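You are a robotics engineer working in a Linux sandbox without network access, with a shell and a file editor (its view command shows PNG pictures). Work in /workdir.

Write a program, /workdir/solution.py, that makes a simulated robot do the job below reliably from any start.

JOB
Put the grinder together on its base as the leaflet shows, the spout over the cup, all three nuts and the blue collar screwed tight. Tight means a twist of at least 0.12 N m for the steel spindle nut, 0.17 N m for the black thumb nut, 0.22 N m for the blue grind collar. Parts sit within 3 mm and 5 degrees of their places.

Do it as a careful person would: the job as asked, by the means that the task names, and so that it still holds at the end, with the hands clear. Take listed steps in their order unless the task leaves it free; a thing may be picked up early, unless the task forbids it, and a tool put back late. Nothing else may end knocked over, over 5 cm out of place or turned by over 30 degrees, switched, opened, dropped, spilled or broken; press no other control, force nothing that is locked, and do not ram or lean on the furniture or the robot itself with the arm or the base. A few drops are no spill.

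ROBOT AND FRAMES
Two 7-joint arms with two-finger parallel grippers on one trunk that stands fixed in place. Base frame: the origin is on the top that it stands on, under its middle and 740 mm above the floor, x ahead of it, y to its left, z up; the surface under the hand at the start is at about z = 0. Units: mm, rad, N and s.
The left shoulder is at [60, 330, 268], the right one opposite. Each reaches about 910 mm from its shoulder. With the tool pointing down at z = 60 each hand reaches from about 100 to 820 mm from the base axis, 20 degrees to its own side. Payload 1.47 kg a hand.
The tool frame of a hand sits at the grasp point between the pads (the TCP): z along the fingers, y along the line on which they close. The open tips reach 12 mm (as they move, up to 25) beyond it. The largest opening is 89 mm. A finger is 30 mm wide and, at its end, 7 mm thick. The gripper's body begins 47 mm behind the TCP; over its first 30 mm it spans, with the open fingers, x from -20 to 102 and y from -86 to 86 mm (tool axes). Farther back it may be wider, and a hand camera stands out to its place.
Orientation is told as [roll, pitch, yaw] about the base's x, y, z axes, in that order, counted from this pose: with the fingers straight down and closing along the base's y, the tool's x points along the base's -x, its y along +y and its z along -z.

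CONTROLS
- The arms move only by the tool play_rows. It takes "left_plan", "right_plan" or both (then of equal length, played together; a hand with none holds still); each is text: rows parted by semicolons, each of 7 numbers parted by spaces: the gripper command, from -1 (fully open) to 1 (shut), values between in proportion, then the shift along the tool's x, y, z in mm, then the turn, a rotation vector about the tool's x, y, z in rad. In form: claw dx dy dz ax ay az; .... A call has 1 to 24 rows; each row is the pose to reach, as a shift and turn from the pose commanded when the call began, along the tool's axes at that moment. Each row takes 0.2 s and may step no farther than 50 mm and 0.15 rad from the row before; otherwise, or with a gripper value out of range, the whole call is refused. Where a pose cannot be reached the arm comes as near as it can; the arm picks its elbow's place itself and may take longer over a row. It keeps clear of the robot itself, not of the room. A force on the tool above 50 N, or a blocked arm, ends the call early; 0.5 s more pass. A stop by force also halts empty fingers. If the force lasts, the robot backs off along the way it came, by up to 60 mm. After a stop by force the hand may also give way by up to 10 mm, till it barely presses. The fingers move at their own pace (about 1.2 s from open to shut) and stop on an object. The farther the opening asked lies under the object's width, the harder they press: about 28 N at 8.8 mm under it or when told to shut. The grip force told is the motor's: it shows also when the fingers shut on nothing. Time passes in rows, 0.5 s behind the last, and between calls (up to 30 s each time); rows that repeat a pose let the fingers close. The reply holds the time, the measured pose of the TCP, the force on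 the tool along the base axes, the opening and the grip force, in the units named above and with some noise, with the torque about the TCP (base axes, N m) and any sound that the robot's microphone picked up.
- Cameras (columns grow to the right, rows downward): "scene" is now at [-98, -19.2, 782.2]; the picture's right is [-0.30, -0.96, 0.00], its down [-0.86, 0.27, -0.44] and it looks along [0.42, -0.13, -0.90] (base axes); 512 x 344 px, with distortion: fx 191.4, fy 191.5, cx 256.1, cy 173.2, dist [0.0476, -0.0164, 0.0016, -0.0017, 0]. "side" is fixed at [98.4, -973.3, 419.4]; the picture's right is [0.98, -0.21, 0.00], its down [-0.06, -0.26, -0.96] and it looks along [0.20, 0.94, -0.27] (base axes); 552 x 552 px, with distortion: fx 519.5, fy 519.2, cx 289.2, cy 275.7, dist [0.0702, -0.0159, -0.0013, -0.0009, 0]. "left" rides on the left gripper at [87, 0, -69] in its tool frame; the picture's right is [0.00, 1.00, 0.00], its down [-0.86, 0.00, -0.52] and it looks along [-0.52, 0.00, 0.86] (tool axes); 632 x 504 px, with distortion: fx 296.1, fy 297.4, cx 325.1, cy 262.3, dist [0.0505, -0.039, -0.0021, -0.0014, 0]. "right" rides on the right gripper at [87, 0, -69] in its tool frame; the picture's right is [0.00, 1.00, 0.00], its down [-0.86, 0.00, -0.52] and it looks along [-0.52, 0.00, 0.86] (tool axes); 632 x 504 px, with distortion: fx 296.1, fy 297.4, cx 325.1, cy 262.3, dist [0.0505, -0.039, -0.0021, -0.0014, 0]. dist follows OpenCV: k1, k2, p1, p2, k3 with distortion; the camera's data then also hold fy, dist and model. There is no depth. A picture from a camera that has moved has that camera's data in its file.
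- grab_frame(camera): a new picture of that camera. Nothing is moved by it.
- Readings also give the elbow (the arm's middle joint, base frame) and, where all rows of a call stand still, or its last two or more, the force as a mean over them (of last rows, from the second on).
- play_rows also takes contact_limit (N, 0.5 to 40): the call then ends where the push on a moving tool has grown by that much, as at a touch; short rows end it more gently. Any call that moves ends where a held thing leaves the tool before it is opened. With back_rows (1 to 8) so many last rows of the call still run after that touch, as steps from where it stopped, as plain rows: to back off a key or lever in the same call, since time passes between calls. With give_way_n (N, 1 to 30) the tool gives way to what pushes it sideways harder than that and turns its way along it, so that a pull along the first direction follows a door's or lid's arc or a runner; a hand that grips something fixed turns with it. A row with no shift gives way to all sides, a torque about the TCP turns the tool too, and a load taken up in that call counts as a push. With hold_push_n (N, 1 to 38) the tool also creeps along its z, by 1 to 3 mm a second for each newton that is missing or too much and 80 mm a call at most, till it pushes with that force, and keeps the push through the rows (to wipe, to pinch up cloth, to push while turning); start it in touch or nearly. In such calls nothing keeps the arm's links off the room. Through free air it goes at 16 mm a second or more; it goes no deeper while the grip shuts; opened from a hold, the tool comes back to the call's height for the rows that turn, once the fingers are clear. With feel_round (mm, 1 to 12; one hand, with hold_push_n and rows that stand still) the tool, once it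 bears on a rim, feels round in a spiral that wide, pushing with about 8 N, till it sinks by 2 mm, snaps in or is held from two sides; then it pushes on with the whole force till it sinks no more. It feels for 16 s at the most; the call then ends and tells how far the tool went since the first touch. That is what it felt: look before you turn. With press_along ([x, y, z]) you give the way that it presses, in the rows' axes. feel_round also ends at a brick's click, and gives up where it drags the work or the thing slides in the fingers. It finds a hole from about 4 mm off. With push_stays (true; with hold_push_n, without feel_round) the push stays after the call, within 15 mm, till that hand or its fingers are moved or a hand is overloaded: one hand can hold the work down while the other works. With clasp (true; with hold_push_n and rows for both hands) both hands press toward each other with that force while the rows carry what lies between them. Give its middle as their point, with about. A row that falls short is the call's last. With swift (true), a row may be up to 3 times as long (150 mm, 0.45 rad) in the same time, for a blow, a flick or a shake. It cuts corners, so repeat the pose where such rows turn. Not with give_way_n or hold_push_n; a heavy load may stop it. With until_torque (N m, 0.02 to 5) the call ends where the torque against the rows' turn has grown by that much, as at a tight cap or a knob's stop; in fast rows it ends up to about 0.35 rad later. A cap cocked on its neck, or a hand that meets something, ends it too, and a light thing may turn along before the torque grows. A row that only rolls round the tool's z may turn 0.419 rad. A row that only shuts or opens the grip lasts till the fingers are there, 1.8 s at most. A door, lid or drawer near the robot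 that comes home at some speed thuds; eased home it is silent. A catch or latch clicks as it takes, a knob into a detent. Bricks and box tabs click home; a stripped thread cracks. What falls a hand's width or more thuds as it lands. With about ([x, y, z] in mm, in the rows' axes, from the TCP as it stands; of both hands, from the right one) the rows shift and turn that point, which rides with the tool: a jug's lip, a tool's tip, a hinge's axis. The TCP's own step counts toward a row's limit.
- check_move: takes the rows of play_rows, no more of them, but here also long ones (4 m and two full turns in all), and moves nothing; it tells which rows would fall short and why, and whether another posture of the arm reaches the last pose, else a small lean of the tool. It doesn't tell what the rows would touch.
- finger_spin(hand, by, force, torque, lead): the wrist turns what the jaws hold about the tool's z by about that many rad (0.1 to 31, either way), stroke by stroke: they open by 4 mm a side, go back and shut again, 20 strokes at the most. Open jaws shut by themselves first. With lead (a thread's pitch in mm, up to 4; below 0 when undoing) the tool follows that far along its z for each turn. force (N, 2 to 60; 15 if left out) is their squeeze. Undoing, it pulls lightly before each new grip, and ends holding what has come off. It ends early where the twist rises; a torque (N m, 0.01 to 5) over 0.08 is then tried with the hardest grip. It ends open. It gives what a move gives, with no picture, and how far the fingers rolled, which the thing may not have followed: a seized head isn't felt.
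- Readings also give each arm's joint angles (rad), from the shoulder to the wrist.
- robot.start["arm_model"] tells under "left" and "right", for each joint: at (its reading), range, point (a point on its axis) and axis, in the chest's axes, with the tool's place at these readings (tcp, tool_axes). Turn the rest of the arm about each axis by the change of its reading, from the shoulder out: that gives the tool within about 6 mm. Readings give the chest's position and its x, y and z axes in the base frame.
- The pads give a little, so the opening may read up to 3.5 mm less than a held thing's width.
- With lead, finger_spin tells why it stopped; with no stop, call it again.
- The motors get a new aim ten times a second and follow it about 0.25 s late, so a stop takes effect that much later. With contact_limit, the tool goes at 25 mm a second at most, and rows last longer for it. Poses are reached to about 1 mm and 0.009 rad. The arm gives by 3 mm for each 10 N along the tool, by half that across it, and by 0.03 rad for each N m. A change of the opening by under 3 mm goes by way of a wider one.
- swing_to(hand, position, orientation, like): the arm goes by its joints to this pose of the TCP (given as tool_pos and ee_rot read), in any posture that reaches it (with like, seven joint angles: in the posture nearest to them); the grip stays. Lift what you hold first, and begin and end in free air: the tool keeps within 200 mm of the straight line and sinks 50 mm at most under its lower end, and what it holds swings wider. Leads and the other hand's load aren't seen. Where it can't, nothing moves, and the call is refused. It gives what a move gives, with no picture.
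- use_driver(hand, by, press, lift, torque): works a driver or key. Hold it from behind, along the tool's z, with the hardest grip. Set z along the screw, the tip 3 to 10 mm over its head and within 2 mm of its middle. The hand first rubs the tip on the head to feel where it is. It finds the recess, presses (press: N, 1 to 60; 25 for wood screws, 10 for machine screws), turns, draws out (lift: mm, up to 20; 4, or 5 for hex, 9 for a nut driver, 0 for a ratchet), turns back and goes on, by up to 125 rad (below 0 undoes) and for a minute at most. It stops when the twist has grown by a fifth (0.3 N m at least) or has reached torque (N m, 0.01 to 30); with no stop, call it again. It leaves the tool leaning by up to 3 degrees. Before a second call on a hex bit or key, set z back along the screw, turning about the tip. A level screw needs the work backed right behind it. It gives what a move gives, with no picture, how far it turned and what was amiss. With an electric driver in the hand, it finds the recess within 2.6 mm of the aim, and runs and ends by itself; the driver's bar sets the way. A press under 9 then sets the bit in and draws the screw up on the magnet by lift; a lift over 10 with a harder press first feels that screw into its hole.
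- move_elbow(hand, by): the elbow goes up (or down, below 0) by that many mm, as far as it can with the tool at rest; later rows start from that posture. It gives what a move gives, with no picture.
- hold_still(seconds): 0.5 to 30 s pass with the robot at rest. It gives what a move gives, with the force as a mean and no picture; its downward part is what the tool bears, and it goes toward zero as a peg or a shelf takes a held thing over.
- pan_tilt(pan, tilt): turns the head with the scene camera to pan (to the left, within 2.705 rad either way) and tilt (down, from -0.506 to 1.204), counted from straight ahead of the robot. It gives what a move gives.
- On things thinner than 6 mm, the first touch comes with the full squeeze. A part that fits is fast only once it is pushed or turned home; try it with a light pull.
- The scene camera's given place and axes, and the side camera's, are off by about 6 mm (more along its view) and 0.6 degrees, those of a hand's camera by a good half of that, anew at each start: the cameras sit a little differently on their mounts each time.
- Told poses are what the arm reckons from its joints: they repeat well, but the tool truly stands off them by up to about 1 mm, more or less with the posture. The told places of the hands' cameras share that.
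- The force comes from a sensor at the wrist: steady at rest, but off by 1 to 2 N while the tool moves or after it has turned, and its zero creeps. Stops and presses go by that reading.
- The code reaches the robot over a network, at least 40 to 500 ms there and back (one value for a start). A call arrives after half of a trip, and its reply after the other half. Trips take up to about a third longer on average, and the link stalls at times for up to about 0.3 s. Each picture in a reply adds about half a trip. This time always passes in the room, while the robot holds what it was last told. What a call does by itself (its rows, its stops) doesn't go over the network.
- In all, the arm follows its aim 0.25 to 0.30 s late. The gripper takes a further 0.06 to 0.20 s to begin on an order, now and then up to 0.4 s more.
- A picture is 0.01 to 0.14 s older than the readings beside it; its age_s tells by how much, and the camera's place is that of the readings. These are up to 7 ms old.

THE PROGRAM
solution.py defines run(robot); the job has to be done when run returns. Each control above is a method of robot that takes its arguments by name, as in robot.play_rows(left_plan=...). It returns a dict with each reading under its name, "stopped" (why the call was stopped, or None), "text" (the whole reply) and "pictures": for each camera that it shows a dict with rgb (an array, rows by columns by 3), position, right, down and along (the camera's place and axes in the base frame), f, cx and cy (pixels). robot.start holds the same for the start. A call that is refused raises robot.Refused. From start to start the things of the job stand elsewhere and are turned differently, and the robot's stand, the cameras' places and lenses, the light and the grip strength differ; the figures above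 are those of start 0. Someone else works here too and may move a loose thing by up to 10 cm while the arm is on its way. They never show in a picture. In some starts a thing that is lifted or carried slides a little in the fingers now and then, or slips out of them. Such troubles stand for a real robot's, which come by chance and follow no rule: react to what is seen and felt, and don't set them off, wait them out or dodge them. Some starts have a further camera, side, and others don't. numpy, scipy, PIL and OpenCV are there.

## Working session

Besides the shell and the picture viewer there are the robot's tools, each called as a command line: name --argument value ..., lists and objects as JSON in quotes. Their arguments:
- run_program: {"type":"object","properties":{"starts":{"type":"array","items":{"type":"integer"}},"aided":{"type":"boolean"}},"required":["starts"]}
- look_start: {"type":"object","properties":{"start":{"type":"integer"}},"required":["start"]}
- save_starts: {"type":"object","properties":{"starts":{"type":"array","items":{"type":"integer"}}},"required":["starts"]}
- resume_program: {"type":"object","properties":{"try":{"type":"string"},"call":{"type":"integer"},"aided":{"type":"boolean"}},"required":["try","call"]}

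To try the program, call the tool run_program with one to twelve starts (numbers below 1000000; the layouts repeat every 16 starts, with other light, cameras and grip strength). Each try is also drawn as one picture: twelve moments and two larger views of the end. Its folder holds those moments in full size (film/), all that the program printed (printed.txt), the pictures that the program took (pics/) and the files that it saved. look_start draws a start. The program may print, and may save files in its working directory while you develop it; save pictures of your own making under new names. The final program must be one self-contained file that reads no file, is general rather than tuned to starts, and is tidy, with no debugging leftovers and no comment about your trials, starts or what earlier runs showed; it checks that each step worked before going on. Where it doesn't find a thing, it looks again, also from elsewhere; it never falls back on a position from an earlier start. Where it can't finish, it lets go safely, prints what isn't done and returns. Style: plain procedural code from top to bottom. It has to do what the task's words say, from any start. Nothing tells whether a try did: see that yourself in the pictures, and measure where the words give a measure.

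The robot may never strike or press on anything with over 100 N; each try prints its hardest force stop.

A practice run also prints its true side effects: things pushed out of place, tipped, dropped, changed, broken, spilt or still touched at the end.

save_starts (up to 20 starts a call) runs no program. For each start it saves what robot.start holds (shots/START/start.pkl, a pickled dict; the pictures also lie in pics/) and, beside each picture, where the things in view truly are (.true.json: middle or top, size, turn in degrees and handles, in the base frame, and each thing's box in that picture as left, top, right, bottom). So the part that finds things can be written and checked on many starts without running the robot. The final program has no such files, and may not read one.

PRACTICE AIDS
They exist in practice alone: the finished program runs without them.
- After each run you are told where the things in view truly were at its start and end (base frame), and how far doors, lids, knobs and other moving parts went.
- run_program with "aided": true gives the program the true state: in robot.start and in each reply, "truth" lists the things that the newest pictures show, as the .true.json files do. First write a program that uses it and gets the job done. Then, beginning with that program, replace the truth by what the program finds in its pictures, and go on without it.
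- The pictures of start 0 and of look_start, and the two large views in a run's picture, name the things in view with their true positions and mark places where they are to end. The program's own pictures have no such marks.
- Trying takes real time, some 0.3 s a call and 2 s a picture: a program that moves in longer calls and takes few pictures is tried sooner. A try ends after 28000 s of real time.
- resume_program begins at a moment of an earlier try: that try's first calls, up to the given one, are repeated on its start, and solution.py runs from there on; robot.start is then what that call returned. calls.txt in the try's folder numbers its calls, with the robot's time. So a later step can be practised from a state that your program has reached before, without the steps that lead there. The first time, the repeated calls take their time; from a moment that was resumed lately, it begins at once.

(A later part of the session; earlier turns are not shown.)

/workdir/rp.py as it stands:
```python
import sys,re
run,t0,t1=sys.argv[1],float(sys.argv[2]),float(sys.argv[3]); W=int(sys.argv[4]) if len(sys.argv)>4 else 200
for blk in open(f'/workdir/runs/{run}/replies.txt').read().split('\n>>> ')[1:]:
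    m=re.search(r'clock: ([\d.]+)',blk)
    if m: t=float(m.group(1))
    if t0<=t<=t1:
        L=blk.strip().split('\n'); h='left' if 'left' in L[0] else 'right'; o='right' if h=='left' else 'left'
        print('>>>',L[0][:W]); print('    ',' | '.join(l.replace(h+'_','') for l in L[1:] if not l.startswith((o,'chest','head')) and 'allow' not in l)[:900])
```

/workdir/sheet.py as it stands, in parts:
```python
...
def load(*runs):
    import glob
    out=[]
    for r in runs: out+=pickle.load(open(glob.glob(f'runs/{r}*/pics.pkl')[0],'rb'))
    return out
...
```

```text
[284]   check [-13.86 348.07  30.69   3.28  -0.45] right hand would fall short: row 13, 14, 15, 16, 17 (row 13: the arm would meet the other arm; short by 15.0 mm and 0.017 rad; no clear posture reaches the last pose from here)
[284]   check [-11.28 348.42  26.61   2.68   0.  ] right hand would fall short: row 14, 15, 16, 17, 18 (row 14: the arm would meet the other arm; short by 45.0 mm and 0.105 rad; no clear posture reaches the last pose from here)
[284]   check [ -6.07 348.07  28.58   3.08  -0.15] right hand would fall short: row 13, 14, 15, 16, 17 (row 13: the arm would meet the other arm; short by 15.0 mm and 0.017 rad; no clear posture reaches the last pose from here)
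[284]   check [-11.28 348.42  26.61   3.68   0.  ] right hand would fall short: row 12, 13, 14, 15, 16, 17, 18, 19 (row 12: joint 7 at its end (1 is at the shoulder); short by 15.0 mm and 1.012 rad; no clear posture reaches the last pose from here)
stopped: the cone is out of reach; not done: cone, worm, spindle nut, housing, thumb nut, thumb nut, ring, collar, seal, hopper, guard, lid

start 30: the program ran to its end; ended at 250 s after 111 calls; force stops 0; side effects: none; picture: runs/017_start30/film.png
truly, at the start (base frame, mm): copper grounds cup middle [188.0, 84.0, 29.0], turned 144.0 degrees; brass bush middle [55.0, -403.0, 4.0], turned 151.0 degrees; white sweeper wheel middle [435.0, -332.0, 5.0], turned 81.0 degrees; cone burr middle [465.0, -241.0, 9.0], turned 31.0 degrees; green feed worm middle [117.0, -244.0, 6.0], turned -91.0 degrees; burr housing middle [458.0, -2.0, 28.0], turned 91.0 degrees; grey ring burr middle [315.0, 2.0, 19.0], turned -44.0 degrees; red throat seal middle [326.0, 101.0, 8.0], turned -162.0 degrees; clear bean hopper middle [228.0, -588.0, 34.0], turned 16.0 degrees; yellow finger guard middle [453.0, 148.0, 13.0], turned -171.0 degrees; black hopper lid middle [451.0, -550.0, 13.0], turned 38.0 degrees; steel spindle nut middle [134.0, -159.0, 7.0], turned 79.0 degrees; black thumb nut middle [467.0, -141.0, 8.0], turned -74.0 degrees; black thumb nut middle [189.0, -98.0, 8.0], turned -23.0 degrees; blue grind collar middle [282.0, -391.0, 16.0], turned 151.0 degrees; grinder base middle [315.0, -200.0, 72.0], turned -90.0 degrees
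truly, at the end (base frame, mm): copper grounds cup middle [266.0, -200.0, 38.0], turned -10.0 degrees; brass bush middle [55.0, -403.0, 4.0], turned 151.0 degrees; white sweeper wheel middle [435.0, -332.0, 5.0], turned 81.0 degrees; cone burr middle [465.0, -241.0, 9.0], turned 31.0 degrees; green feed worm middle [117.0, -244.0, 6.0], turned -91.0 degrees; burr housing middle [458.0, -2.0, 28.0], turned 91.0 degrees; grey ring burr middle [315.0, 2.0, 19.0], turned -44.0 degrees; red throat seal middle [326.0, 101.0, 8.0], turned -162.0 degrees; clear bean hopper middle [228.0, -588.0, 34.0], turned 16.0 degrees; yellow finger guard middle [453.0, 148.0, 13.0], turned -171.0 degrees; black hopper lid middle [451.0, -550.0, 13.0], turned 38.0 degrees; steel spindle nut middle [134.0, -159.0, 7.0], turned 79.0 degrees; black thumb nut middle [467.0, -141.0, 8.0], turned -74.0 degrees; black thumb nut middle [189.0, -98.0, 8.0], turned -23.0 degrees; blue grind collar middle [282.0, -391.0, 16.0], turned 151.0 degrees; grinder base middle [315.0, -200.0, 72.0], turned -90.0 degrees
the last pose from here)
[244]   check [  55.43 -400.79   30.31   -1.98   -0.3 ] left hand would fall short: row 14, 15, 16, 17, 18 (row 14: the arm would meet the other arm; short by 56.0 mm and 0.087 rad; no clear posture reaches the last pose from here)
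[244]   check [  52.88 -415.73   29.28    1.42    0.9 ] left hand would fall short: row 14, 15, 16, 17, 18 (row 14: the arm would meet the other arm; short by 56.0 mm and 0.087 rad; no clear posture reaches the last pose from here)
[244]   check [  52.97 -397.13   28.95   -1.18   -0.15] left hand would fall short: row 14, 15, 16, 17, 18 (row 14: the arm would meet the other arm; short by 56.0 mm and 0.087 rad; no clear posture reaches the last pose from here)
[244]   check [  54.95 -401.9    26.99   -1.38    0.  ] left hand would fall short: row 14, 15, 16, 17, 18 (row 14: the arm would meet the other arm; short by 73.0 mm and 0.105 rad; no clear posture reaches the last pose from here)
[244]   check [  56.01 -396.85   28.95   -1.78   -0.15] left hand would fall short: row 14, 15, 16, 17, 18 (row 14: the arm would meet the other arm; short by 56.0 mm and 0.087 rad; no clear posture reaches the last pose from here)
[244]   check [  56.5  -404.2    31.03   -0.98   -0.45] left hand would fall short: row 14, 15, 16, 17, 18 (row 14: the arm would meet the other arm; short by 56.0 mm and 0.087 rad; no clear posture reaches the last pose from here)
[244]   check [  54.95 -401.9    26.99   -0.78    0.  ] left hand would fall short: row 15, 16, 17, 18, 19 (row 15: the arm would meet the other arm; short by 99.0 mm and 0.105 rad; no clear posture reaches the last pose from here)
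[244]   check [  54.09 -401.05   30.31   -0.78   -0.3 ] left hand would fall short: row 14, 15, 16, 17, 18 (row 14: the arm would meet the other arm; short by 56.0 mm and 0.087 rad; no clear posture reaches the last pose from here)
[244]   check [  56.83 -415.76   29.28   -4.58    0.9 ] left hand would fall short: row 14, 15, 16, 17, 18 (row 14: the arm would meet the other arm; short by 56.0 mm and 0.087 rad; no clear posture reaches the last pose from here)
[244]   check [  54.95 -401.9    26.99   -1.98    0.  ] left hand would fall short: row 14, 15, 16, 17, 18 (row 14: the arm would meet the other arm; short by 55.0 mm and 0.087 rad; no clear posture reaches the last pose from here)
stopped: the bush is out of reach; not done: bush, sweeper, cone, worm, spindle nut, housing, thumb nut, thumb nut, ring, collar, seal, hopper, guard, lid

start 31: the program ran to its end; ended at 1210 s after 458 calls; force stops 0; side effects: none; picture: runs/017_start31/film.png
truly, at the start (base frame, mm): copper grounds cup middle [84.0, 142.0, 29.0], turned -58.0 degrees; brass bush middle [210.0, -340.0, 4.0], turned -135.0 degrees; white sweeper wheel middle [255.0, -487.0, 5.0], turned 33.0 degrees; cone burr middle [524.0, -234.0, 9.0], turned 10.0 degrees; green feed worm middle [233.0, -281.0, 6.0], turned -133.0 degrees; burr housing middle [497.0, 93.0, 28.0], turned 78.0 degrees; grey ring burr middle [308.0, 136.0, 19.0], turned 169.0 degrees; red throat seal middle [453.0, -67.0, 8.0], turned 159.0 degrees; clear bean hopper middle [299.0, -290.0, 34.0], turned -93.0 degrees; yellow finger guard middle [395.0, 347.0, 13.0], turned -174.0 degrees; black hopper lid middle [148.0, -178.0, 13.0], turned -123.0 degrees; steel spindle nut middle [245.0, -411.0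, 7.0], turned -66.0 degrees; black thumb nut middle [172.0, -53.0, 8.0], turned 92.0 degrees; black thumb nut middle [354.0, 223.0, 8.0], turned 138.0 degrees; blue grind collar middle [410.0, -285.0, 16.0], turned -47.0 degrees; grinder base middle [315.0, -100.0, 72.0], turned -90.0 degrees
truly, at the end (base frame, mm): copper grounds cup middle [267.0, -99.0, 38.0], turned 171.0 degrees; brass bush middle [350.0, -99.0, 88.0], turned -108.0 degrees; white sweeper wheel middle [350.0, -100.0, 97.0], turned 50.0 degrees; cone burr middle [350.0, -100.0, 111.0], turned -173.0 degrees; green feed worm middle [350.0, -99.0, 126.0], turned -135.0 degrees; burr housing middle [329.0, -101.0, 106.0], turned -91.0 degrees; grey ring burr middle [350.0, -101.0, 123.0], turned -176.0 degrees; red throat seal middle [349.0, -101.0, 160.0], turned 135.0 degrees; clear bean hopper middle [349.0, -100.0, 190.0], turned -102.0 degrees; yellow finger guard middle [349.0, -100.0, 202.0], turned -177.0 degrees; black hopper lid middle [350.0, -100.0, 229.0], turned -149.0 degrees; steel spindle nut middle [350.0, -100.0, 139.0], turned -93.0 degrees; black thumb nut middle [350.0, -34.0, 93.0], turned 33.0 degrees; black thumb nut middle [350.0, -166.0, 93.0], turned 121.0 degrees; blue grind collar middle [350.0, -101.0, 144.0], turned -69.0 degrees
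 the measured one
[1124]   insert 2 [ 0.    0.   -0.49] [0.  0.3 0.6]
[1127]   base [ 0.19 -0.29  0.06] 0.8
[1127]   placed [-0.13  0.02] 0.28
[1127] STEP guard
[1134]   straighten [ 0.11 -0.9  -0.48  2.35 -0.37  1.63  0.47] [-0.7  -0.75 -0.    2.38  0.    1.52  0.  ]
[1134]   grip guard left r 334 roll 0.0 tilt 0.0 room 223
[1138]   close [(0.31, 'guard', [1.4, -0.1])]
[1141]   low [-0.59  0.14 42.2 ] dz 0.2 shift [ 0.34 -0.08  0.  ] 0.53
[1143]   shut 14.0 [-0.68  0.   42.3 ] shift [0.47 0.02 0.  ] 0.0 0.45
[1148]   base [ 0.42 -0.3  -0.39] 0.84
[1148]   slid 0.25 0.55 next 0.33 14.0
[1148]   host [-0.08  0.5 ] 0.33
[1150]   slid 0.25 0.57 next 0.32 14.0
[1150]   above [ 0.   -0.24] -0.10171795845497668
[1153]   insert 0 [ 0.    0.26 -0.35] [0.1 0.4 2.3]
[1156]   base [ 0.21  0.12 -0.05] 0.84
[1156]   placed [0.34 0.08] 0.75
[1156] STEP lid
[1162]   grip lid right r 175 roll -1.0 tilt -0.3 room 27
[1166]   close [(0.81, 'lid', [0.3, 0.2])]
[1172]   stop play_rows stopped in row 5 (right hand): the force on the tool changed by as much as was asked; the commanded pose now lies on the row's line, as far along as t
[1172]   low [13.32 -0.57 37.86] dz 0.6 shift [ 0.08 -0.16 -0.03] 0.5
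[1174]   shut 17.6 [13.62 -0.   38.5 ] shift [-0.18 -0.13  0.06] 0.0 0.46
[1179]   stop play_rows stopped in row 5 (right hand): the force on the tool changed by as much as was asked; the commanded pose now lies on the row's line, as far along as t
[1179]   set down [124.95 -73.55  -0.11   0.     0.     0.27] 17.6
[1184]   straighten [ 0.32 -0.2   0.91  2.79  0.58  0.77  0.41] [ 1.3  -0.48 -0.15  2.68  0.18  1.14  0.77]
[1184]   grip lid right r 265 roll -0.6 tilt 0.0 room 54
[1186]   close [(0.85, 'lid', [-0.1, -0.2])]
[1190]   low [ 0.11  0.3  37.6 ] dz -0.4 shift [ 0.24 -0.08  0.  ] 0.56
[1192]   shut 17.6 [ 0.04  0.   37.7 ] shift [ 0.26 -0.12  0.  ] 0.0 0.45
[1195]   base [-0.09  0.04  0.36] 0.85
[1195]   slid 0.0 0.58 next 0.27 17.6
[1195]   host [-0.2 -0.3] 0.39
[1197]   slid 0.0 0.57 next 0.24 17.6
[1198]   above [-0.27 -0.1 ] 0.11605867268728773
[1200]   stop play_rows stopped in row 3 (right hand): the force on the tool changed by as much as was asked; the commanded pose now lies on the row's line, as far along as t
[1200]   insert 0 [0.07 0.6  0.2 ] [0.1 0.2 0.3]
[1202]   base [-0.71  0.02  0.12] 0.72
[1202]   placed [0.47 0.21] 0.65
the grinder is put together
[1210]   straighten [ 0.34 -1.02 -0.58  2.35 -0.49  1.71  0.63] [-0.68 -0.76 -0.01  2.39 -0.01  1.51  0.01]
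```

```bash
cd /workdir && sed -i 's|    print(f"\[{job\[.readings.\]\[.clock.\]:.0f}\]", \*words, flush=True)|    print(f"[{job['"'readings'"']['"'clock'"']:.0f}]", *words, file=open("notes.txt", "a"), flush=True)|' src/9_dev.py && cat src/9_dev.py | head -12; grep -n "LOST\|SLID\|left the tool\|SOUND\|NOT SEEN" runs/017_*/printed.txt | cut -c1-170; grep -h "slid" runs/017_*/printed.txt | awk '$3>0.6||$3<-0.6||$4<0.3' | wc -l;  grep  "slid" runs/017_*/printed.txt | awk '$3>0.6||$3<-0.6' | cut -c1-100; grep -h " spin \| twist \[\|bears" runs/017_start19/printed.txt runs/017_start17/printed.txt | cut -c1-150
```

```text
import pickle, time
np.set_printoptions(precision=2, suppress=True, linewidth=250, legacy='1.25')
T0 = time.time()


def note(*words):
    print(f"[{job['readings']['clock']:.0f}]", *words, file=open("notes.txt", "a"), flush=True)


def keep(tag, hand, raw):
runs/017_start16/printed.txt:15:[134]   stop play_rows stopped in row 12 (left hand): the held thing left the tool; the commanded pose is now the measured one
runs/017_start16/printed.txt:17:[134]   LOST on the way [303.23  37.8   92.     0.     0.    -1.  ]
runs/017_start20/printed.txt:14:[100]   stop play_rows stopped in row 13 (right hand): the held thing left the tool; the commanded pose is now the measured one
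runs/017_start20/printed.txt:16:[100]   LOST on the way [219.29 -20.28  81.7    0.     0.    -1.07]
runs/017_start23/printed.txt:124:[508]   SLID
runs/017_start26/printed.txt:14:[110]   stop play_rows stopped in row 8 (left hand): the held thing left the tool; the commanded pose is now the measured one
runs/017_start26/printed.txt:81:[289]   LOST on the way [292.4   -0.58 189.     0.     0.    -0.39]
runs/017_start28/printed.txt:66:[243]   stop play_rows stopped in row 7 (right hand): the held thing left the tool; the commanded pose is now the measured one
runs/017_start28/printed.txt:68:[243]   LOST on the way [363.73 -14.13 121.11   0.     0.    -0.34]
18
runs/017_start23/printed.txt:[505]   slid -0.75 0.05 next 0.03 58.0
runs/017_start23/printed.txt:[508]   slid 19.25 0.03 next 0.02 58.0
runs/017_start26/printed.txt:[156]   slid 6.25 0.6 next 0.22 50.8
runs/017_start26/printed.txt:[160]   slid 6.25 0.6 next 0.25 50.8
runs/017_start28/printed.txt:[173]   slid 2.5 0.34 next 0.1 19.2
[386]   spin 19.722 7 foot [-0.72 -0.69 -3.6 ] left 20.179055444711203 -0.0 [ 1.42 -0.74 -0.93  2.62 -0.66  1.12 -3.06]
[450]   spin 16.93 6 foot [-0.94  0.17 -7.2 ] left 3.2490554447112032 0.009 [ 1.39 -0.7  -0.91  2.63 -0.62  1.09 -3.06]
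[467]   spin 0.716 2 foot [-0.76 -0.23 -6.4 ] left 2.533055444711202 0.003999999999999998 [ 1.13 -0.56 -0.7   2.65 -0.42  0.99 -2.  ]
[474]   twist [0.07, 0.14, 0.18] zero 0.0 -0.01
the spindle nut bears a twist of 0.18 N m
[589]   spin 19.548 7 foot [-0.09 -0.5  -2.9 ] left 20.340011428209312 0.002 [ 1.19 -0.75 -0.99  2.74 -0.74  1.01 -3.06]
[653]   spin 16.93 6 foot [ 0.21 -0.66 -5.99] left 3.410011428209316 -0.009000000000000001 [ 1.12 -0.7  -0.94  2.77 -0.7   0.95 -3.06]
[680]   spin 1.484 3 foot [-0.37  0.38 -6.1 ] left 1.9260114282093141 -0.0030000000000000005 [ 0.63 -0.46 -0.43  2.79 -0.27  0.8  -0.88]
[686]   twist [0.19, 0.31] zero -0.01 0.0
the thumb nut bears a twist of 0.31 N m
[714]   stop play_rows stopped in row 2 (left hand): it sank and bears again, or is held from two sides; the commanded pose is now the measured one
[778]   spin 19.722 7 foot [ 0.64 -0.58 -3.69] left 21.125116119616962 -0.010000000000000002 [ 1.53 -0.4  -0.94  2.62 -0.46  0.81 -3.06]
[845]   spin 17.104 6 foot [ 0.91 -0.46 -5.7 ] left 4.021116119616963 0.007000000000000002 [ 1.76 -0.53 -1.16  2.58 -0.65  0.91 -3.06]
[870]   spin 1.1 3 foot [-0.22  0.47 -6.4 ] left 2.9211161196169613 -0.0 [ 1.13 -0.26 -0.55  2.62 -0.2   0.76 -0.41]
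[877]   twist [0.17, 0.25] zero 0.01 0.01
the thumb nut bears a twist of 0.25 N m
[1009]   spin 17.977 7 foot [ 0.98  0.85 -4.49] left 0.8736700968197901 -0.01 [-1.21 -1.07  1.7   1.47  1.06  1.5   2.77]
[1035]   spin 1.344 3 foot [ 0.33 -0.37 -7.3 ] left -0.47032990318021106 -0.005 [-1.36 -0.75  2.14  1.49  0.64  1.26 -0.86]
[1042]   twist [0.46] zero -0.02 -0.02
the collar bears a twist of 0.46 N m
[195]   stop play_rows stopped in row 2 (right hand): it sank and bears again, or is held from two sides; the commanded pose is now the measured one
[503]   spin 17.628 7 foot [-0.39 -0.21 -2.6 ] left 22.577380072310618 -0.008999999999999998 [ 0.26 -0.28  0.4   2.5   0.14  0.89  2.48]
[568]   spin 17.279 7 foot [-0.75 -0.28 -6.7 ] left 5.298380072310621 0.007 [-0.45 -0.5   1.06  2.47  0.53  1.    3.06]
[596]   spin 2.705 3 foot [ 1.1  -0.58 -6.2 ] left 2.593380072310623 0.007000000000000001 [ 0.04 -0.3   0.62  2.5   0.21  0.9   0.93]
[602]   twist [0.17] zero 0.01 0.01
the spindle nut bears a twist of 0.17 N m
[732]   spin 19.373 7 foot [ 0.62 -0.29 -2.1 ] left 20.860487451934727 0.001 [ 0.34  0.16  0.58  2.2  -0.14  0.82 -2.67]
[795]   spin 16.581 6 foot [-0.03 -0.06 -6.2 ] left 4.2794874519347275 -0.001 [ 0.24  0.17  0.68  2.21 -0.17  0.81 -2.66]
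[849]   spin 7.522 6 foot [-0.84  0.12 -7.1 ] left -3.242512548065271 -0.0 [ 0.53  0.14  0.38  2.22 -0.07  0.79  0.77]
[855]   twist [0.22] zero 0.0 0.01
the thumb nut bears a twist of 0.22 N m
[947]   spin 20.071 7 foot [-0.49  0.19 -0.1 ] left 19.510182339299657 -0.010000000000000002 [ 0.32  0.64  0.9   1.73 -0.58  1.04 -2.96]
[1011]   spin 16.755 6 foot [-0.47 -0.33 -3.41] left 2.755182339299658 -0.011999999999999997 [ 0.3   0.66  0.91  1.73 -0.6   1.04 -2.84]
[1036]   spin 1.082 3 foot [-0.6  -0.59 -6.3 ] left 1.6731823392996574 -0.003999999999999999 [ 0.71  0.5   0.39  1.74 -0.23  0.95 -0.12]
[1045]   twist [0.11, 0.18, 0.26] zero 0.0 -0.01
the thumb nut bears a twist of 0.26 N m
[1174]   spin 17.802 7 foot [-0.67 -0.13 -5.5 ] left 1.3671129887420292 0.01 [ 0.1  -0.3   0.55  2.47  0.19  0.94  2.62]
[1191]   spin 1.065 3 foot [-0.5   0.43 -6.2 ] left 0.30211298874202797 0.002 [-0.18 -0.37  0.81  2.47  0.33  0.96  2.97]
[1199]   twist [0.27] zero -0.01 0.0
the collar bears a twist of 0.27 N m
```

```bash
cd /workdir && grep -v "check \[" runs/017_start26/printed.txt | sed -n '/STEP bush/,$p' | cut -c1-170 | head -90; echo ------; grep -v "check \[" runs/017_start28/printed.txt | sed -n '/STEP cone/,$p' | cut -c1-200
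```

```text
[166] STEP bush
[166]   grip bush left r 207 roll 0.6 tilt -0.15 room 22
[170]   close [(0.62, 'bush', [-1.2, 0.8]), (0.32, 'bush', [83.1, 42.7])]
[175]   low [ 9.   -0.7  28.58] dz 0.6 shift [ 0.51 -0.17 -0.08] 0.24
[179]   straighten [ 0.72 -0.45  0.72  3.04  0.64  0.67  0.11] [ 1.37 -0.84 -0.12  2.89 -0.01  1.21  0.59]
[179]   grip bush left r 206 roll 0.8 tilt -0.3 room 15
[181]   close [(0.56, 'bush', [90.9, -37.3]), (0.3, 'bush', [83.2, 41.5]), (0.27, 'bush', [58.6, 54.9])]
[181]   grip bush left r 277 roll 1.4 tilt 0.0 room 24
[187]   close [(0.54, 'bush', [0.7, -0.6]), (0.38, 'bush', [-20.6, 75.5]), (0.34, 'bush', [-8.0, 98.6]), (0.31, 'bush', [-2.9, 81.1])]
[191]   low [-0.36 -0.23 26.4 ] dz -0.6 shift [-0.79  0.07  0.  ] 0.5
[193]   shut 19.6 [-0.3 -0.  26.5] shift [-0.73  0.08  0.  ] 0.0 0.52
[196]   base [ 1.45 -0.32 -0.11] 0.94
[196]   slid 0.0 0.55 next 0.28 19.6
[198]   slid 0.0 0.67 next 0.15 19.6
[202]   above [-0.09 -0.06] -0.2006957296563926
[205]   insert 0 [ 0.11 -0.27 -0.  ] [0.1 0.  2.7]
[208]   base [-0.14  0.27  0.  ] 0.94
[208]   placed [-0.34 -0.74] 0.71
[208] STEP sweeper
[217]   straighten [ 0.28 -0.97 -0.56  2.34 -0.46  1.68  0.58] [-0.69 -0.74  0.    2.38 -0.    1.52  0.  ]
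[217]   grip sweeper right r 373 roll -0.2 tilt 0.0 room 14
[220]   close [(0.7, 'sweeper', [-1.4, 1.9]), (0.47, 'spindle nut', [-0.3, 2.6]), (0.36, 'spindle nut', [-5.3, -16.4]), (0.35, 'spindle nut', [-17.7, -1.2])]
[225]   low [-0.08 -0.37 24.9 ] dz -0.3 shift [-0.39  0.08  0.  ] 0.53
[227]   shut 45.6 [-0.1 -0.  25.2] shift [-0.42  0.08  0.  ] 0.0 0.52
[230]   base [-0.05 -0.05 -0.41] 0.89
[230]   slid 0.0 0.43 next 0.22 45.6
[232]   slid 0.0 0.5 next 0.21 45.6
[236]   above [-0.45  0.66] 0.3255915767652155
[239]   insert 0 [ 0.9   0.24 -0.  ] [-0.1 -0.4  2.8]
[242]   base [-0.1  -0.27  0.01] 0.9
[242]   placed [0.51 0.48] 0.56
[242] STEP cone
[245]   straighten [ 0.5  -0.23  0.44  2.29  0.11  1.05  0.87] [ 0.92 -0.2   0.03  2.3   0.01  1.05  0.95]
[245]   grip cone right r 165 roll -0.4 tilt -0.3 room 17
[249]   close [(0.54, 'cone', [0.2, -0.1]), (0.49, 'spindle nut', [0.7, -3.3]), (0.35, 'spindle nut', [-2.8, 14.7])]
[254]   low [ 9.59  0.4  28.23] dz -0.1 shift [ 0.44  0.31 -0.13] 0.64
[256]   shut 31.2 [ 9.5   0.   28.26] shift [ 0.4  -0.14 -0.12] 0.0 0.65
[262]   set down [200.24 100.8   -0.01   0.     0.    -0.3 ] 31.2
[274]   straighten [ 0.13 -0.91 -0.5   2.35 -0.39  1.63  0.48] [-0.69 -0.75 -0.    2.38 -0.01  1.51  0.01]
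[274]   grip cone left r 269 roll 1.4 tilt 0.0 room 19
[278]   close [(0.65, 'cone', [0.1, 0.6]), (0.57, 'spindle nut', [-1.4, 0.2]), (0.28, 'hopper', [4.0, 1.9]), (0.26, 'spindle nut', [12.0, 7.0])]
[284]   low [ 0.62  0.73 26.6 ] dz -0.0 shift [-0.9   0.08  0.  ] 0.53
[286]   shut 30.8 [ 0.16  0.   26.7 ] shift [-0.48  0.32  0.  ] 0.0 0.56
[289]   LOST on the way [292.4   -0.58 189.     0.     0.    -0.39]
[296]   grip cone right r 403 roll -0.8 tilt 0.0 room -14
[301]   close []
[310]   grip cone left r 319 roll -1.0 tilt 0.0 room 194
[314]   close []
stopped: the cone is out of reach; not done: cone, worm, spindle nut, housing, thumb nut, thumb nut, ring, collar, seal, hopper, guard, lid
------
[221] STEP cone
[228]   grip cone right r 501 roll 0.2 tilt 0.0 room 27
[233]   close [(0.66, 'cone', [-0.4, 0.6]), (0.59, 'spindle nut', [-1.5, -0.7]), (0.3, 'spindle nut', [6.5, 10.8]), (0.26, 'hopper', [2.4, 0.8])]
[238]   low [-0.09 -0.36 26.6 ] dz -0.0 shift [-0.36 -0.11  0.  ] 0.53
[240]   shut 31.3 [ 0.49 -0.   26.9 ] shift [-0.93 -0.51  0.01] 0.0 0.53
[243]   stop play_rows stopped in row 7 (right hand): the held thing left the tool; the commanded pose is now the measured one
[243]   travel miss right [242.85 -49.4  215.    -0.01   0.  ] [120.25  34.8  -67.     0.55   0.01] [ 0.13 -0.01  0.67  2.3   0.01  0.84  0.26]
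[243]   LOST on the way [363.73 -14.13 121.11   0.     0.    -0.34]
[248]   straighten [ 0.13 -0.01  0.67  2.3   0.01  0.84  0.26] [ 0.79 -0.04  0.01  2.27  0.    0.9   0.26]
[248]   grip cone right r 438 roll -0.8 tilt 0.0 room -3
[250]   close []
[262]   straighten [ 0.09 -0.91 -0.47  2.36 -0.37  1.62  0.46] [-0.69 -0.76 -0.01  2.38 -0.01  1.51  0.01]
[262]   grip cone left r 105 roll -0.2 tilt -0.45 room 19
[265]   close []
[267]   grip cone left r 296 roll -1.0 tilt 0.0 room 171
[273]   close []
stopped: the cone is out of reach; not done: cone, worm, spindle nut, housing, thumb nut, thumb nut, ring, collar, seal, hopper, guard, lid
```

```bash
cd /workdir && grep -v "check \[" runs/017_start26/printed.txt | sed -n '/STEP cup/,/STEP bush/p' | cut -c1-150; echo; grep -v "check \[" runs/017_start20/printed.txt | sed -n '/STEP cup/,$p' | cut -c1-150; echo;  sed -n '/STEP housing/,/STEP thumb/p' runs/017_start23/printed.txt | cut -c1-150; ls runs/017_start26 runs/017_start26/film; tail -5 runs/017_start26/calls.txt | cut -c1-200
```

```text
[95] STEP cup
[95]   grip cup left r 160 roll -0.2 tilt -0.3 room 32
[99]   close [(0.86, 'cup', [0.4, 0.1]), (0.39, 'hopper', [-10.7, -8.0])]
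[105]   low [20.04  0.43 58.28] dz -0.4 shift [-0.3  -0.68  0.09] 0.79
[107]   shut 51.2 [20.07  0.   58.49] shift [-0.42  0.15  0.13] 0.0 0.75
[110]   stop play_rows stopped in row 8 (left hand): the held thing left the tool; the commanded pose is now the measured one
[110]   travel miss left [295.7  399.6   81.8    0.08  -0.3 ] [ 1.7  -0.4  46.6  -0.   -0.01] [-0.01 -0.38 -0.23  2.68 -0.14  1.15 -0.06]
[114]   set down [297.99 400.27  -0.39   0.     0.    -0.28] 0.0
[116]   grip cup left r 248 roll -0.2 tilt 0.0 room 91
[118]   close []
[121]   grip cup left r 174 roll -0.2 tilt -0.3 room 33
[125]   close [(0.88, 'cup', [0.4, 0.3]), (0.37, 'hopper', [-13.3, -3.1])]
[130]   low [20.45 -0.13 58.26] dz -0.3 shift [-0.67 -0.03  0.21] 0.83
[132]   shut 51.2 [20.32 -0.   58.51] shift [-0.72  0.2   0.22] 0.0 0.77
[137]   stop play_rows stopped in row 5 (left hand): the force on the tool changed by as much as was asked; the commanded pose now lies on the row's l
[138]   stop play_rows stopped in row 2 (left hand): the force on the tool changed by as much as was asked; the commanded pose now lies on the row's l
[138]   set down [297.54 400.     2.51   0.     0.    -0.23] 51.2
[140]   grip cup left r 248 roll -0.2 tilt 0.0 room 91
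[142]   close [(0.81, 'cup', [-0.3, -0.1]), (0.4, 'hopper', [2.8, -0.6])]
[147]   low [-0.77  0.47 59.9 ] dz -0.4 shift [-0.09 -0.07  0.  ] 0.82
[149]   shut 50.8 [-0.56  0.   59.7 ] shift [-0.06  0.33  0.  ] 0.0 0.74
[156]   base [-0.6  -0.37 -0.09] 0.8
[156]   slid 6.25 0.6 next 0.22 50.8
[160]   slid 6.25 0.6 next 0.25 50.8
[161]   above [0.04 0.28] -0.21545370192546848
[162]   stop play_rows stopped in row 3 (left hand): the force on the tool changed by as much as was asked; the commanded pose now lies on the row's l
[162]   insert 0 [ 0.24 -0.02  0.25] [-0.2  0.6  0. ]
[166]   base [-0.7   0.43  0.18] 0.81
[166]   placed [ 0.35 -0.68] 0.87
[166] STEP bush

[83] STEP cup
[86]   grip cup right r 315 roll -0.6 tilt 0.0 room 22
[90]   close [(0.84, 'cup', [-0.2, -0.8]), (0.17, 'hopper', [3.2, -0.2])]
[95]   low [-0.16 -0.38 60.2 ] dz -0.1 shift [-0.66 -0.11 -0.  ] 0.78
[96]   shut 51.6 [-0.3 -0.  60.4] shift [-0.54 -0.04 -0.  ] 0.0 0.73
[100]   stop play_rows stopped in row 13 (right hand): the held thing left the tool; the commanded pose is now the measured one
[100]   travel miss right [ 429.01 -136.23  215.      3.93    0.  ] [-209.41  115.93  -72.9    -4.19    0.  ] [ 0.19 -0.45  0.9   2.58  0.44  0.9   1.
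[100]   LOST on the way [219.29 -20.28  81.7    0.     0.    -1.07]
[105]   straighten [ 0.19 -0.45  0.89  2.58  0.45  0.9   1.  ] [ 1.06 -0.3   0.03  2.59  0.02  0.86  1.33]
[105]   grip cup right r 348 roll -0.2 tilt 0.0 room 41
[108]   close [(0.78, 'cup', [-54.2, 6.7])]
[108]   grip cup right r 333 roll -0.2 tilt 0.0 room 26
[110]   close [(0.8, 'cup', [0.0, -0.3])]
[115]   low [ 0.09  1.08 60.6 ] dz 0.3 shift [-0.6  -0.21  0.  ] 0.74
[117]   shut 51.6 [ 0.09  0.   60.8 ] shift [-0.65  0.23  0.  ] 0.0 0.71
[124]   base [-0.75 -0.17 -0.23] 0.84
[124]   slid 0.0 0.61 next 0.06 51.6
[127]   slid 0.0 0.63 next 0.06 51.6
[130]   above [-0.69  0.08] 0.02293069679322972
[132]   stop play_rows stopped in row 3 (right hand): the force on the tool changed by as much as was asked; the commanded pose now lies on the row's 
[132]   insert 0 [ 0.51 -0.22 -0.1 ] [0.2 0.3 0.3]
[135]   base [-0.07 -0.51 -0.09] 0.95
[135]   placed [0.36 0.83] 0.85
[135] STEP bush
[144]   straighten [ 0.6  -1.16 -0.65  2.31 -0.61  1.85  0.81] [-0.7  -0.74  0.    2.37  0.    1.52  0.  ]
stopped: the bush is out of reach; not done: bush, sweeper, cone, worm, spindle nut, housing, thumb nut, thumb nut, ring, collar, seal, hopper, guard,

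[468] STEP housing
[472]   check [429.45 107.79  55.04  -3.14   0.  ] left hand would fall short: row 17, 18 (row 17: the arm would meet the robot's body; short by 7.0 m
[472]   grip housing left r 431 roll 3.0 tilt 0.0 room 52
[477]   close [(0.76, 'housing', [0.3, 0.4]), (0.33, 'lid', [-1.5, -4.4]), (0.27, 'hopper', [-6.2, 2.0])]
[481]   low [-0.06  0.44 54.8 ] dz -0.2 shift [ 0.69  0.48 -0.  ] 0.5
[483]   shut 58.0 [ 0.06  0.   55.  ] shift [ 0.91  0.66 -0.  ] -1.6 0.48
[489]   base [0.51 1.14 0.69] 0.85
[489]   slid 0.0 0.37 next 0.08 58.0
[492]   slid 0.0 0.26 next 0.06 58.0
[495]   above [-0.08 -0.41] 0.35530765503272904
[498]   stop play_rows stopped in row 11 (left hand): the force on the tool changed by as much as was asked; the commanded pose now lies on the row's 
[498]   insert 0 [ 0.29 -0.38 21.2 ] [ 0.   0.2 -2. ]
[498]   slid 0.25 0.25 next 0.08 58.0
[500]   stop play_rows stopped in row 2 (left hand): the force on the tool changed by as much as was asked; the commanded pose now lies on the row's l
[500]   insert 1 [ 0.39 -0.28 20.95] [ 0.1  0.  -1.8]
[500]   slid 0.25 0.28 next 0.07 58.0
[504]   stop play_rows stopped in row 2 (left hand): it sank and bears again, or is held from two sides; the commanded pose is now the measured one
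[504]   insert 2 [ 0.    0.   14.28] [-0.4  0.3 -2.1]
[504]   slid -0.25 0.05 next 0.04 58.0
[505]   stop play_rows stopped in row 2 (left hand): the force on the tool changed by as much as was asked; the commanded pose now lies on the row's l
[505]   insert 3 [ 0.1   0.23 14.36] [-2.1  0.8 -1.8]
[505]   slid -0.75 0.05 next 0.03 58.0
[508]   base [ 0.34  0.07 -0.05] 0.89
[508]   slid 19.25 0.03 next 0.02 58.0
[508]   SLID
[513]   set down [199.86  25.04  -0.25   0.     0.    -0.58] 58.0
[518]   straighten [ 0.65 -0.09  0.51  2.72  0.09  0.51 -0.06] [ 1.13 -0.35  0.02  2.62  0.    0.87  0.01]
[518]   grip housing left r 336 roll 0.6 tilt 0.0 room 23
[520]   close [(0.76, 'housing', [-0.1, 0.7]), (0.3, 'ring', [-7.3, 0.2]), (0.28, 'hopper', [2.3, -0.8])]
[524]   low [ 0.01  0.77 54.8 ] dz -0.2 shift [-0.95 -0.53  0.  ] 0.52
[526]   shut 58.8 [-0.44  0.   55.1 ] shift [-0.78 -0.02 -0.  ] 0.3 0.45
[529]   base [0.03 0.06 0.  ] 0.91
[529]   slid 0.0 0.48 next 0.11 58.8
[531]   slid 0.0 0.48 next 0.11 58.8
[535]   above [0.59 0.35] 0.40703098713533997
[539]   stop play_rows stopped in row 14 (left hand): the force on the tool changed by as much as was asked; the commanded pose now lies on the row's 
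[539]   insert 0 [-0.51 -0.09  0.  ] [-0.4 -0.1 -2. ]
[542]   base [-0.19 -0.12 -0.01] 0.77
[542]   placed [0.85 0.17] 0.5
[542] STEP thumb nut
runs/017_start26:
calls.txt
film
film.png
pics
printed.txt
replies.txt
s001_findbase.pkl
s002_cal.pkl
s003_cal.pkl
s004_cal.pkl
s005_cal.pkl
s006_survey.pkl
s007_survey.pkl
s008_survey.pkl
s009_survey.pkl
s010_findbase.pkl
s011_cal.pkl
s012_cal.pkl
s013_cal.pkl
s014_cal.pkl
s015_survey.pkl
s016_survey.pkl
s017_survey.pkl
s018_survey.pkl
s019_close_cup.pkl
s020_low_cup.pkl
s021_shut_cup.pkl
s022_close_cup.pkl
s023_survey.pkl
s024_close_cup.pkl
s025_low_cup.pkl
s026_shut_cup.pkl
s027_close_cup.pkl
s028_low_cup.pkl
s029_shut_cup.pkl
s030_over_cup.pkl
s031_above_cup.pkl
s032_placed_cup.pkl
s033_close_bush.pkl
s034_low_bush.pkl
s035_close_bush.pkl
s036_close_bush.pkl
s037_low_bush.pkl
s038_shut_bush.pkl
s039_over_bush.pkl
s040_above_bush.pkl
s041_placed_bush.pkl
s042_close_sweeper.pkl
s043_low_sweeper.pkl
s044_shut_sweeper.pkl
s045_over_sweeper.pkl
s046_above_sweeper.pkl
s047_placed_sweeper.pkl
s048_close_cone.pkl
s049_low_cone.pkl
s050_shut_cone.pkl
s051_close_cone.pkl
s052_low_cone.pkl
s053_shut_cone.pkl
s054_close_cone.pkl
s055_survey.pkl
s056_close_cone.pkl
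s057_survey.pkl
solution.py

runs/017_start26/film:
00_0s.png
01_22s.png
02_47s.png
03_68s.png
04_95s.png
05_116s.png
06_138s.png
07_166s.png
08_198s.png
09_232s.png
10_275s.png
11_326s.png
194 324.9 s check_move
195 325.1 s check_move
196 325.3 s check_move
197 325.6 s check_move
198 325.8 s check_move
```

View /workdir/runs/017_start26/film.png

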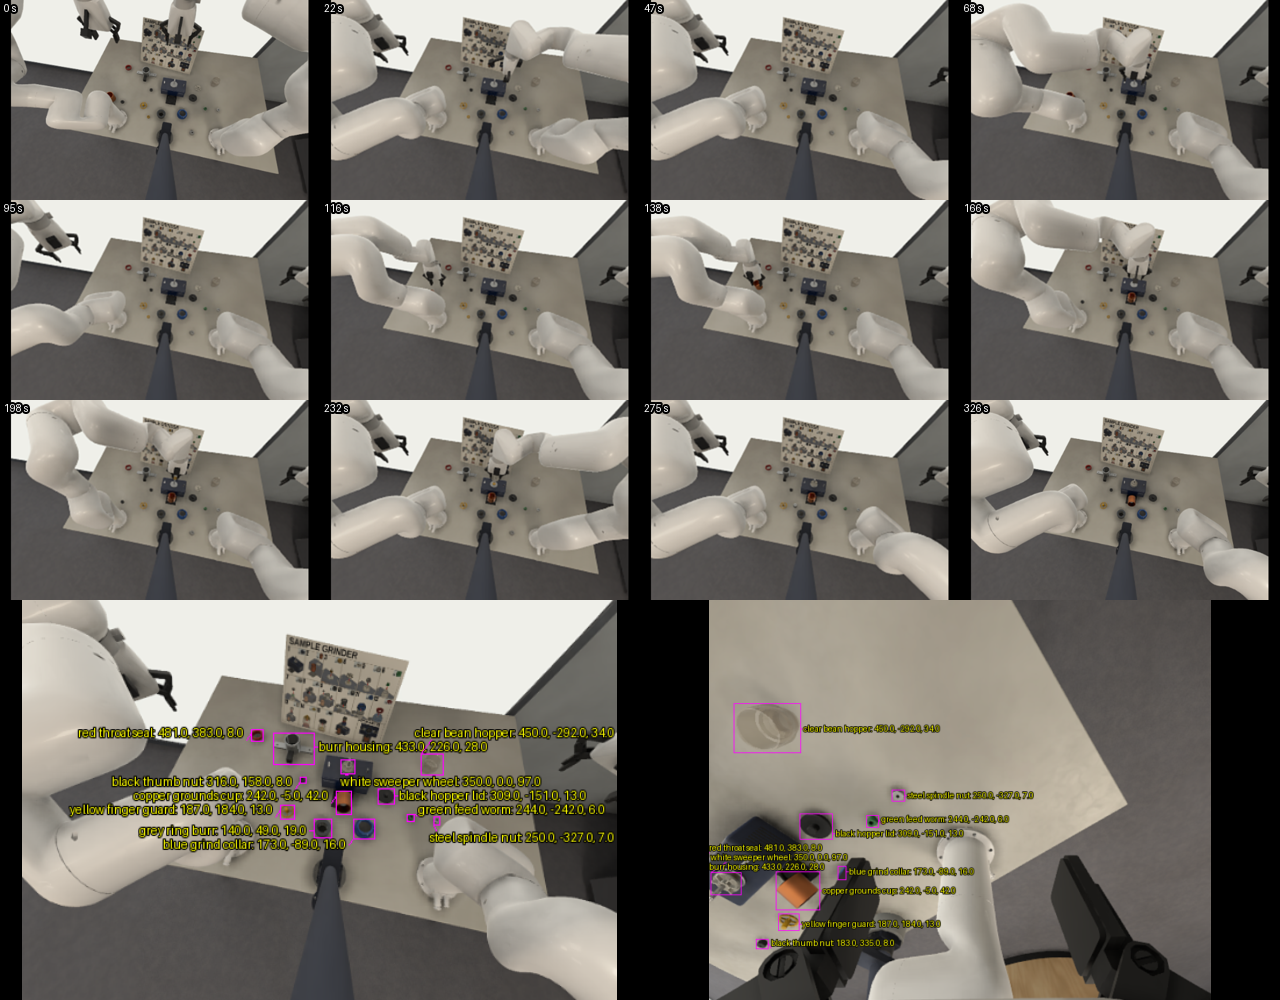

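```bash
cd /workdir && for s in 18 20 22 30; do echo "== $s"; grep "check \[" runs/017_start$s/printed.txt | head -12 | cut -c1-210 | sed 's/hand would fall short//; s/the arm would meet//; s/of the arm//' | awk 'NR<=4||NR==12'; done; grep -c -i "crack\|thud\|click" runs/017_*/replies.txt; python3 rp.py 017_start18 144.5 146.5 300 | cut -c1-900 | head -4
```

```text
== 18
[121]   check [117.41 146.44  28.95  -1.88  -0.15] left : row 14, 15, 16, 17, 18 (row 14:  the robot's body; short by 7.0 mm and 2.548 rad; another posture  reac
[121]   check [115.96 142.73  30.31  -1.68  -0.3 ] left : row 14, 15, 16, 17, 18 (row 14:  the robot's body; short by 7.0 mm and 2.548 rad; another posture  reac
[121]   check [116.62 142.44  30.31  -2.28  -0.3 ] left : row 14, 15, 16, 17, 18 (row 14:  the robot's body; short by 7.0 mm and 2.548 rad; another posture  reac
[121]   check [115.52 138.77  31.03  -1.68  -0.45] left : row 14, 15, 16, 17, 18 (row 14:  the robot's body; short by 7.0 mm and 2.548 rad; another posture  reac
[121]   check [117.58 139.39  31.03  -0.88  -0.45] left : row 14, 15, 16, 17, 18 (row 14:  the robot's body; short by 7.0 mm and 2.548 rad; another posture  reac
== 20
[135]   check [ 125.58 -197.78   30.31    0.91   -0.3 ] right : row 14, 15, 16, 17 (row 14:  the robot's body; short by 6.0 mm and 2.67 rad; another posture  rea
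[135]   check [ 129.07 -196.53   31.03    0.11   -0.45] right : row 14, 15, 16 (row 14:  the robot's body; short by 6.0 mm and 2.67 rad; another posture  reaches
[135]   check [ 125.41 -194.22   31.03    1.91   -0.45] right : row 14, 15, 16, 17 (row 14:  the robot's body; short by 6.0 mm and 2.67 rad; another posture  rea
[135]   check [ 126.49 -198.03   30.31    1.71   -0.3 ] right : row 14, 15, 16, 17 (row 14:  the robot's body; short by 6.0 mm and 2.67 rad; another posture  rea
[135]   check [ 135.54 -197.13   30.78    3.11    0.7 ] right : row 14, 15, 16, 17 (row 14:  the robot's body; short by 6.0 mm and 2.67 rad; another posture  rea
== 22
[300]   check [ 159.27 -291.     31.02    0.18   -0.45] right : row 7 (row 7:  the robot's body; short by 76.0 mm and 0.0 rad; another posture  reaches the last 
[300]   check [ 158.52 -289.55   31.02    0.78   -0.45] right : row 7 (row 7:  the robot's body; short by 76.0 mm and 0.0 rad; another posture  reaches the last 
[318]   check [ 159.16 -291.44   31.02    0.18   -0.45] right : row 15 (row 15:  the robot's body; short by 77.0 mm and 0.0 rad; another posture  reaches the las
[318]   check [ 158.41 -289.99   31.02    0.78   -0.45] right : row 14, 15 (row 14:  the robot's body; short by 79.0 mm and 2.723 rad; another posture  reaches t
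[318]   check [ 163.38 -285.87   30.77   -2.42    0.7 ] right : row 15 (row 15:  the robot's body; short by 68.0 mm and 0.0 rad; another posture  reaches the las
== 30
[239]   check [  52.02 -415.57   29.28    1.36    0.9 ] right : row 5 (row 5:  the robot's body; short by 66.0 mm and 0.0 rad; no clear posture reaches the last pose from 
[239]   check [  55.95 -415.85   29.28   -4.64    0.9 ] right : row 5 (row 5:  the robot's body; short by 55.0 mm and 0.0 rad; another posture  reaches the last 
[239]   check [  44.81 -411.53   29.28    0.76    0.9 ] right : row 4, 5 (row 4:  the robot's body; short by 78.0 mm and 0.873 rad; no clear posture reaches the last pose 
[239]   check [  63.65 -412.85   29.28   -4.04    0.9 ] right : row 4, 5 (row 4:  the robot's body; short by 82.0 mm and 0.925 rad; no clear posture reaches the last pose 
[244]   check [  54.95 -401.9    26.99   -1.38    0.  ] left : row 14, 15, 16, 17, 18 (row 14:  the other arm; short by 73.0 mm and 0.105 rad; no clear posture reaches the
runs/017_start16/replies.txt:1
runs/017_start17/replies.txt:0
runs/017_start18/replies.txt:0
runs/017_start19/replies.txt:0
runs/017_start20/replies.txt:1
runs/017_start22/replies.txt:0
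runs/017_start23/replies.txt:0
runs/017_start24/replies.txt:0
runs/017_start26/replies.txt:1
runs/017_start28/replies.txt:0
runs/017_start30/replies.txt:0
runs/017_start31/replies.txt:0
>>> play_rows {'right_plan': '1.0000 -0.1640 0.1230 -40.9993 0.0030 0.0000 -0.0000; 1.0000 -0.3280 0.2460 -81.9985 0.0030 0.0000 -0.0000; 1.0000 18.7572 2.0578 -82.0697 0.0035 0.0002 0.1202; 1.0000 38.0354 4.7303 -82.1390 0.0039 0.0003 0.2404; 1.0000 57.4714 8.2770 -82.2063 0.0042 0.0004 0.3607; 1.0000 
     clock: 145.5 | tool_pos: [123.7, 147.1, 109.9] | ee_rot: [0.003, 0.002, -2.564] | force: [-0.1, -0.1, -0.6] | torque: [0.03, -0.01, 0.0] | finger_gap: 19.2 | gripper_force: 24.3 | joint angles: [0.576, 0.312, 0.895, 2.15, -0.339, 0.822, 1.105] | elbow: [139.0, -230.0, 537.2] | right hand out of reach, approached as far as the arm can: row 3 (row 3: the arm would meet the other arm; short by 7.0 mm and 0.052 rad)
>>> grab_frame {'camera': 'right'}
     taken
```

```bash
cd /workdir && python3 - <<'E'
import pickle,numpy as np
d=pickle.load(open('shots/0/start.pkl','rb'))
for h in('left','right'):
    m=d['arm_model'][h]
    print(h,{k:v for k,v in m.items() if k!='joints'} if isinstance(m,dict) else m)
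    for j in (m['joints'] if 'joints' in m else []): print('  ',j)
E
grep -B1 -A14 "^>>> check_move" runs/017_start22/replies.txt | grep -v "^$" | tail -n +1 | grep "right hand would" | head -3 | cut -c1-400; python3 rp.py 017_start22 305 322 100 | grep -v "check_move\|would fall" | cut -c1-330 | tail -8
```

```text
left {'at': [1.1034, -0.8484, -0.59498, 2.1869, -0.43878, 1.69629, -2.51781], 'range': [[-3.05433, 3.05433], [-2.02458, 2.05949], [-3.05433, 3.05433], [-0.05236, 3.15905], [-3.05433, 3.05433], [-1.65806, 3.10669], [-3.05433, 3.05433]], 'point': [[60.0, 330.0, 0.0], [60.0, 330.0, 0.0], [-39.0, 526.2, 193.8], [0.2, 513.8, 226.4], [288.0, 347.0, 338.8], [288.0, 347.0, 338.8], [349.7, 302.7, 241.8]], 'axis': [[0.0, 0.0, -1.0], [0.8927, 0.4506, 0.0], [0.338, -0.6698, -0.6612], [0.5723, 0.704, -0.4205], [-0.8051, 0.5799, -0.125], [0.5843, 0.8115, 0.0011], [-0.0006, -0.0009, 1.0]], 'slides': [False, False, False, False, False, False, False], 'tcp': [349.8, 302.8, 92.0], 'tool_axes': [[-1.0, 0.0002, -0.0006], [0.0002, 1.0, 0.0009], [0.0006, 0.0009, -1.0]]}
right {'at': [0.47997, 0.037, 0.13282, 1.64864, -0.00489, 1.45752, -2.52759], 'range': [[-3.05433, 3.05433], [-2.02458, 2.05949], [-3.05433, 3.05433], [-0.05236, 3.15905], [-3.05433, 3.05433], [-1.65806, 3.10669], [-3.05433, 3.05433]], 'point': [[60.0, -330.0, 0.0], [60.0, -330.0, 0.0], [69.6, -325.0, 292.8], [112.5, -294.8, 290.9], [398.2, -94.2, 328.8], [398.2, -94.2, 328.8], [460.3, -50.5, 231.7]], 'axis': [[0.0, 0.0, 1.0], [-0.4617, 0.887, 0.0], [0.0328, 0.0171, 0.9993], [-0.5751, 0.8181, 0.0049], [0.8124, 0.5718, -0.1143], [-0.5756, 0.8178, 0.0], [-0.0011, -0.0008, -1.0]], 'slides': [False, False, False, False, False, False, False], 'tcp': [460.1, -50.6, 81.9], 'tool_axes': [[-1.0, 0.0007, 0.0011], [0.0007, 1.0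, -0.0008], [-0.0011, -0.0008, -1.0]]}
right hand would fall short: row 7 (row 7: the arm would meet the robot's body; short by 76.0 mm and 0.0 rad; another posture of the arm reaches the last pose)
right hand would fall short: row 7 (row 7: the arm would meet the robot's body; short by 76.0 mm and 0.0 rad; another posture of the arm reaches the last pose)
right hand would fall short: row 15 (row 15: the arm would meet the robot's body; short by 77.0 mm and 0.0 rad; another posture of the arm reaches the last pose)
>>> play_rows {'right_plan': '0.1667 -3.6254 0.0251 4.3696 0.0009 0.0002 0.0013; 0.1667 -7.2508 0.0501 8
     clock: 313.8 | tool_pos: [163.9, -285.9, 98.9] | ee_rot: [0.002, 0.698, 0.728] | force: [0.0, -0.1, 0.0] | torque: [0.01, 0.0, 0.0] | finger_gap: 37.2 | gripper_force: 0.0 | joint angles: [-0.311, -0.632, 0.977, 2.855, 0.293, 1.405, 2.634] | elbow: [-69.0, -243.1, 521.8] | right hand out of reach, approached as far as the a
>>> grab_frame {'camera': 'right'}
     taken
>>> play_rows {'right_plan': '0.1667 19.6856 0.0469 -23.4666 0.0012 -0.0000 0.0010; 0.1667 39.3711 0.093
     clock: 316.3 | tool_pos: [163.6, -286.2, 160.2] | ee_rot: [0.002, 0.696, 0.726] | force: [0.1, 0.2, -0.3] | torque: [-0.05, 0.03, 0.01] | finger_gap: 37.2 | gripper_force: 0.1 | joint angles: [-0.14, -0.726, 0.717, 2.777, 0.173, 1.63, 2.646] | elbow: [-99.0, -273.1, 513.1]
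>>> swing_to {'hand': 'right', 'position': [163.9, -285.9, 160.16019433753635], 'orientation': [-5.55111
     clock: 317.7 | tool_pos: [163.5, -285.7, 160.3] | ee_rot: [0.002, 0.7, 0.726] | force: [0.1, 0.0, -0.1] | torque: [-0.01, 0.01, 0.0] | finger_gap: 37.2 | gripper_force: 0.1 | joint angles: [0.038, -0.642, 0.546, 2.779, 0.098, 1.613, 2.765] | elbow: [-80.1, -308.0, 530.0]
```

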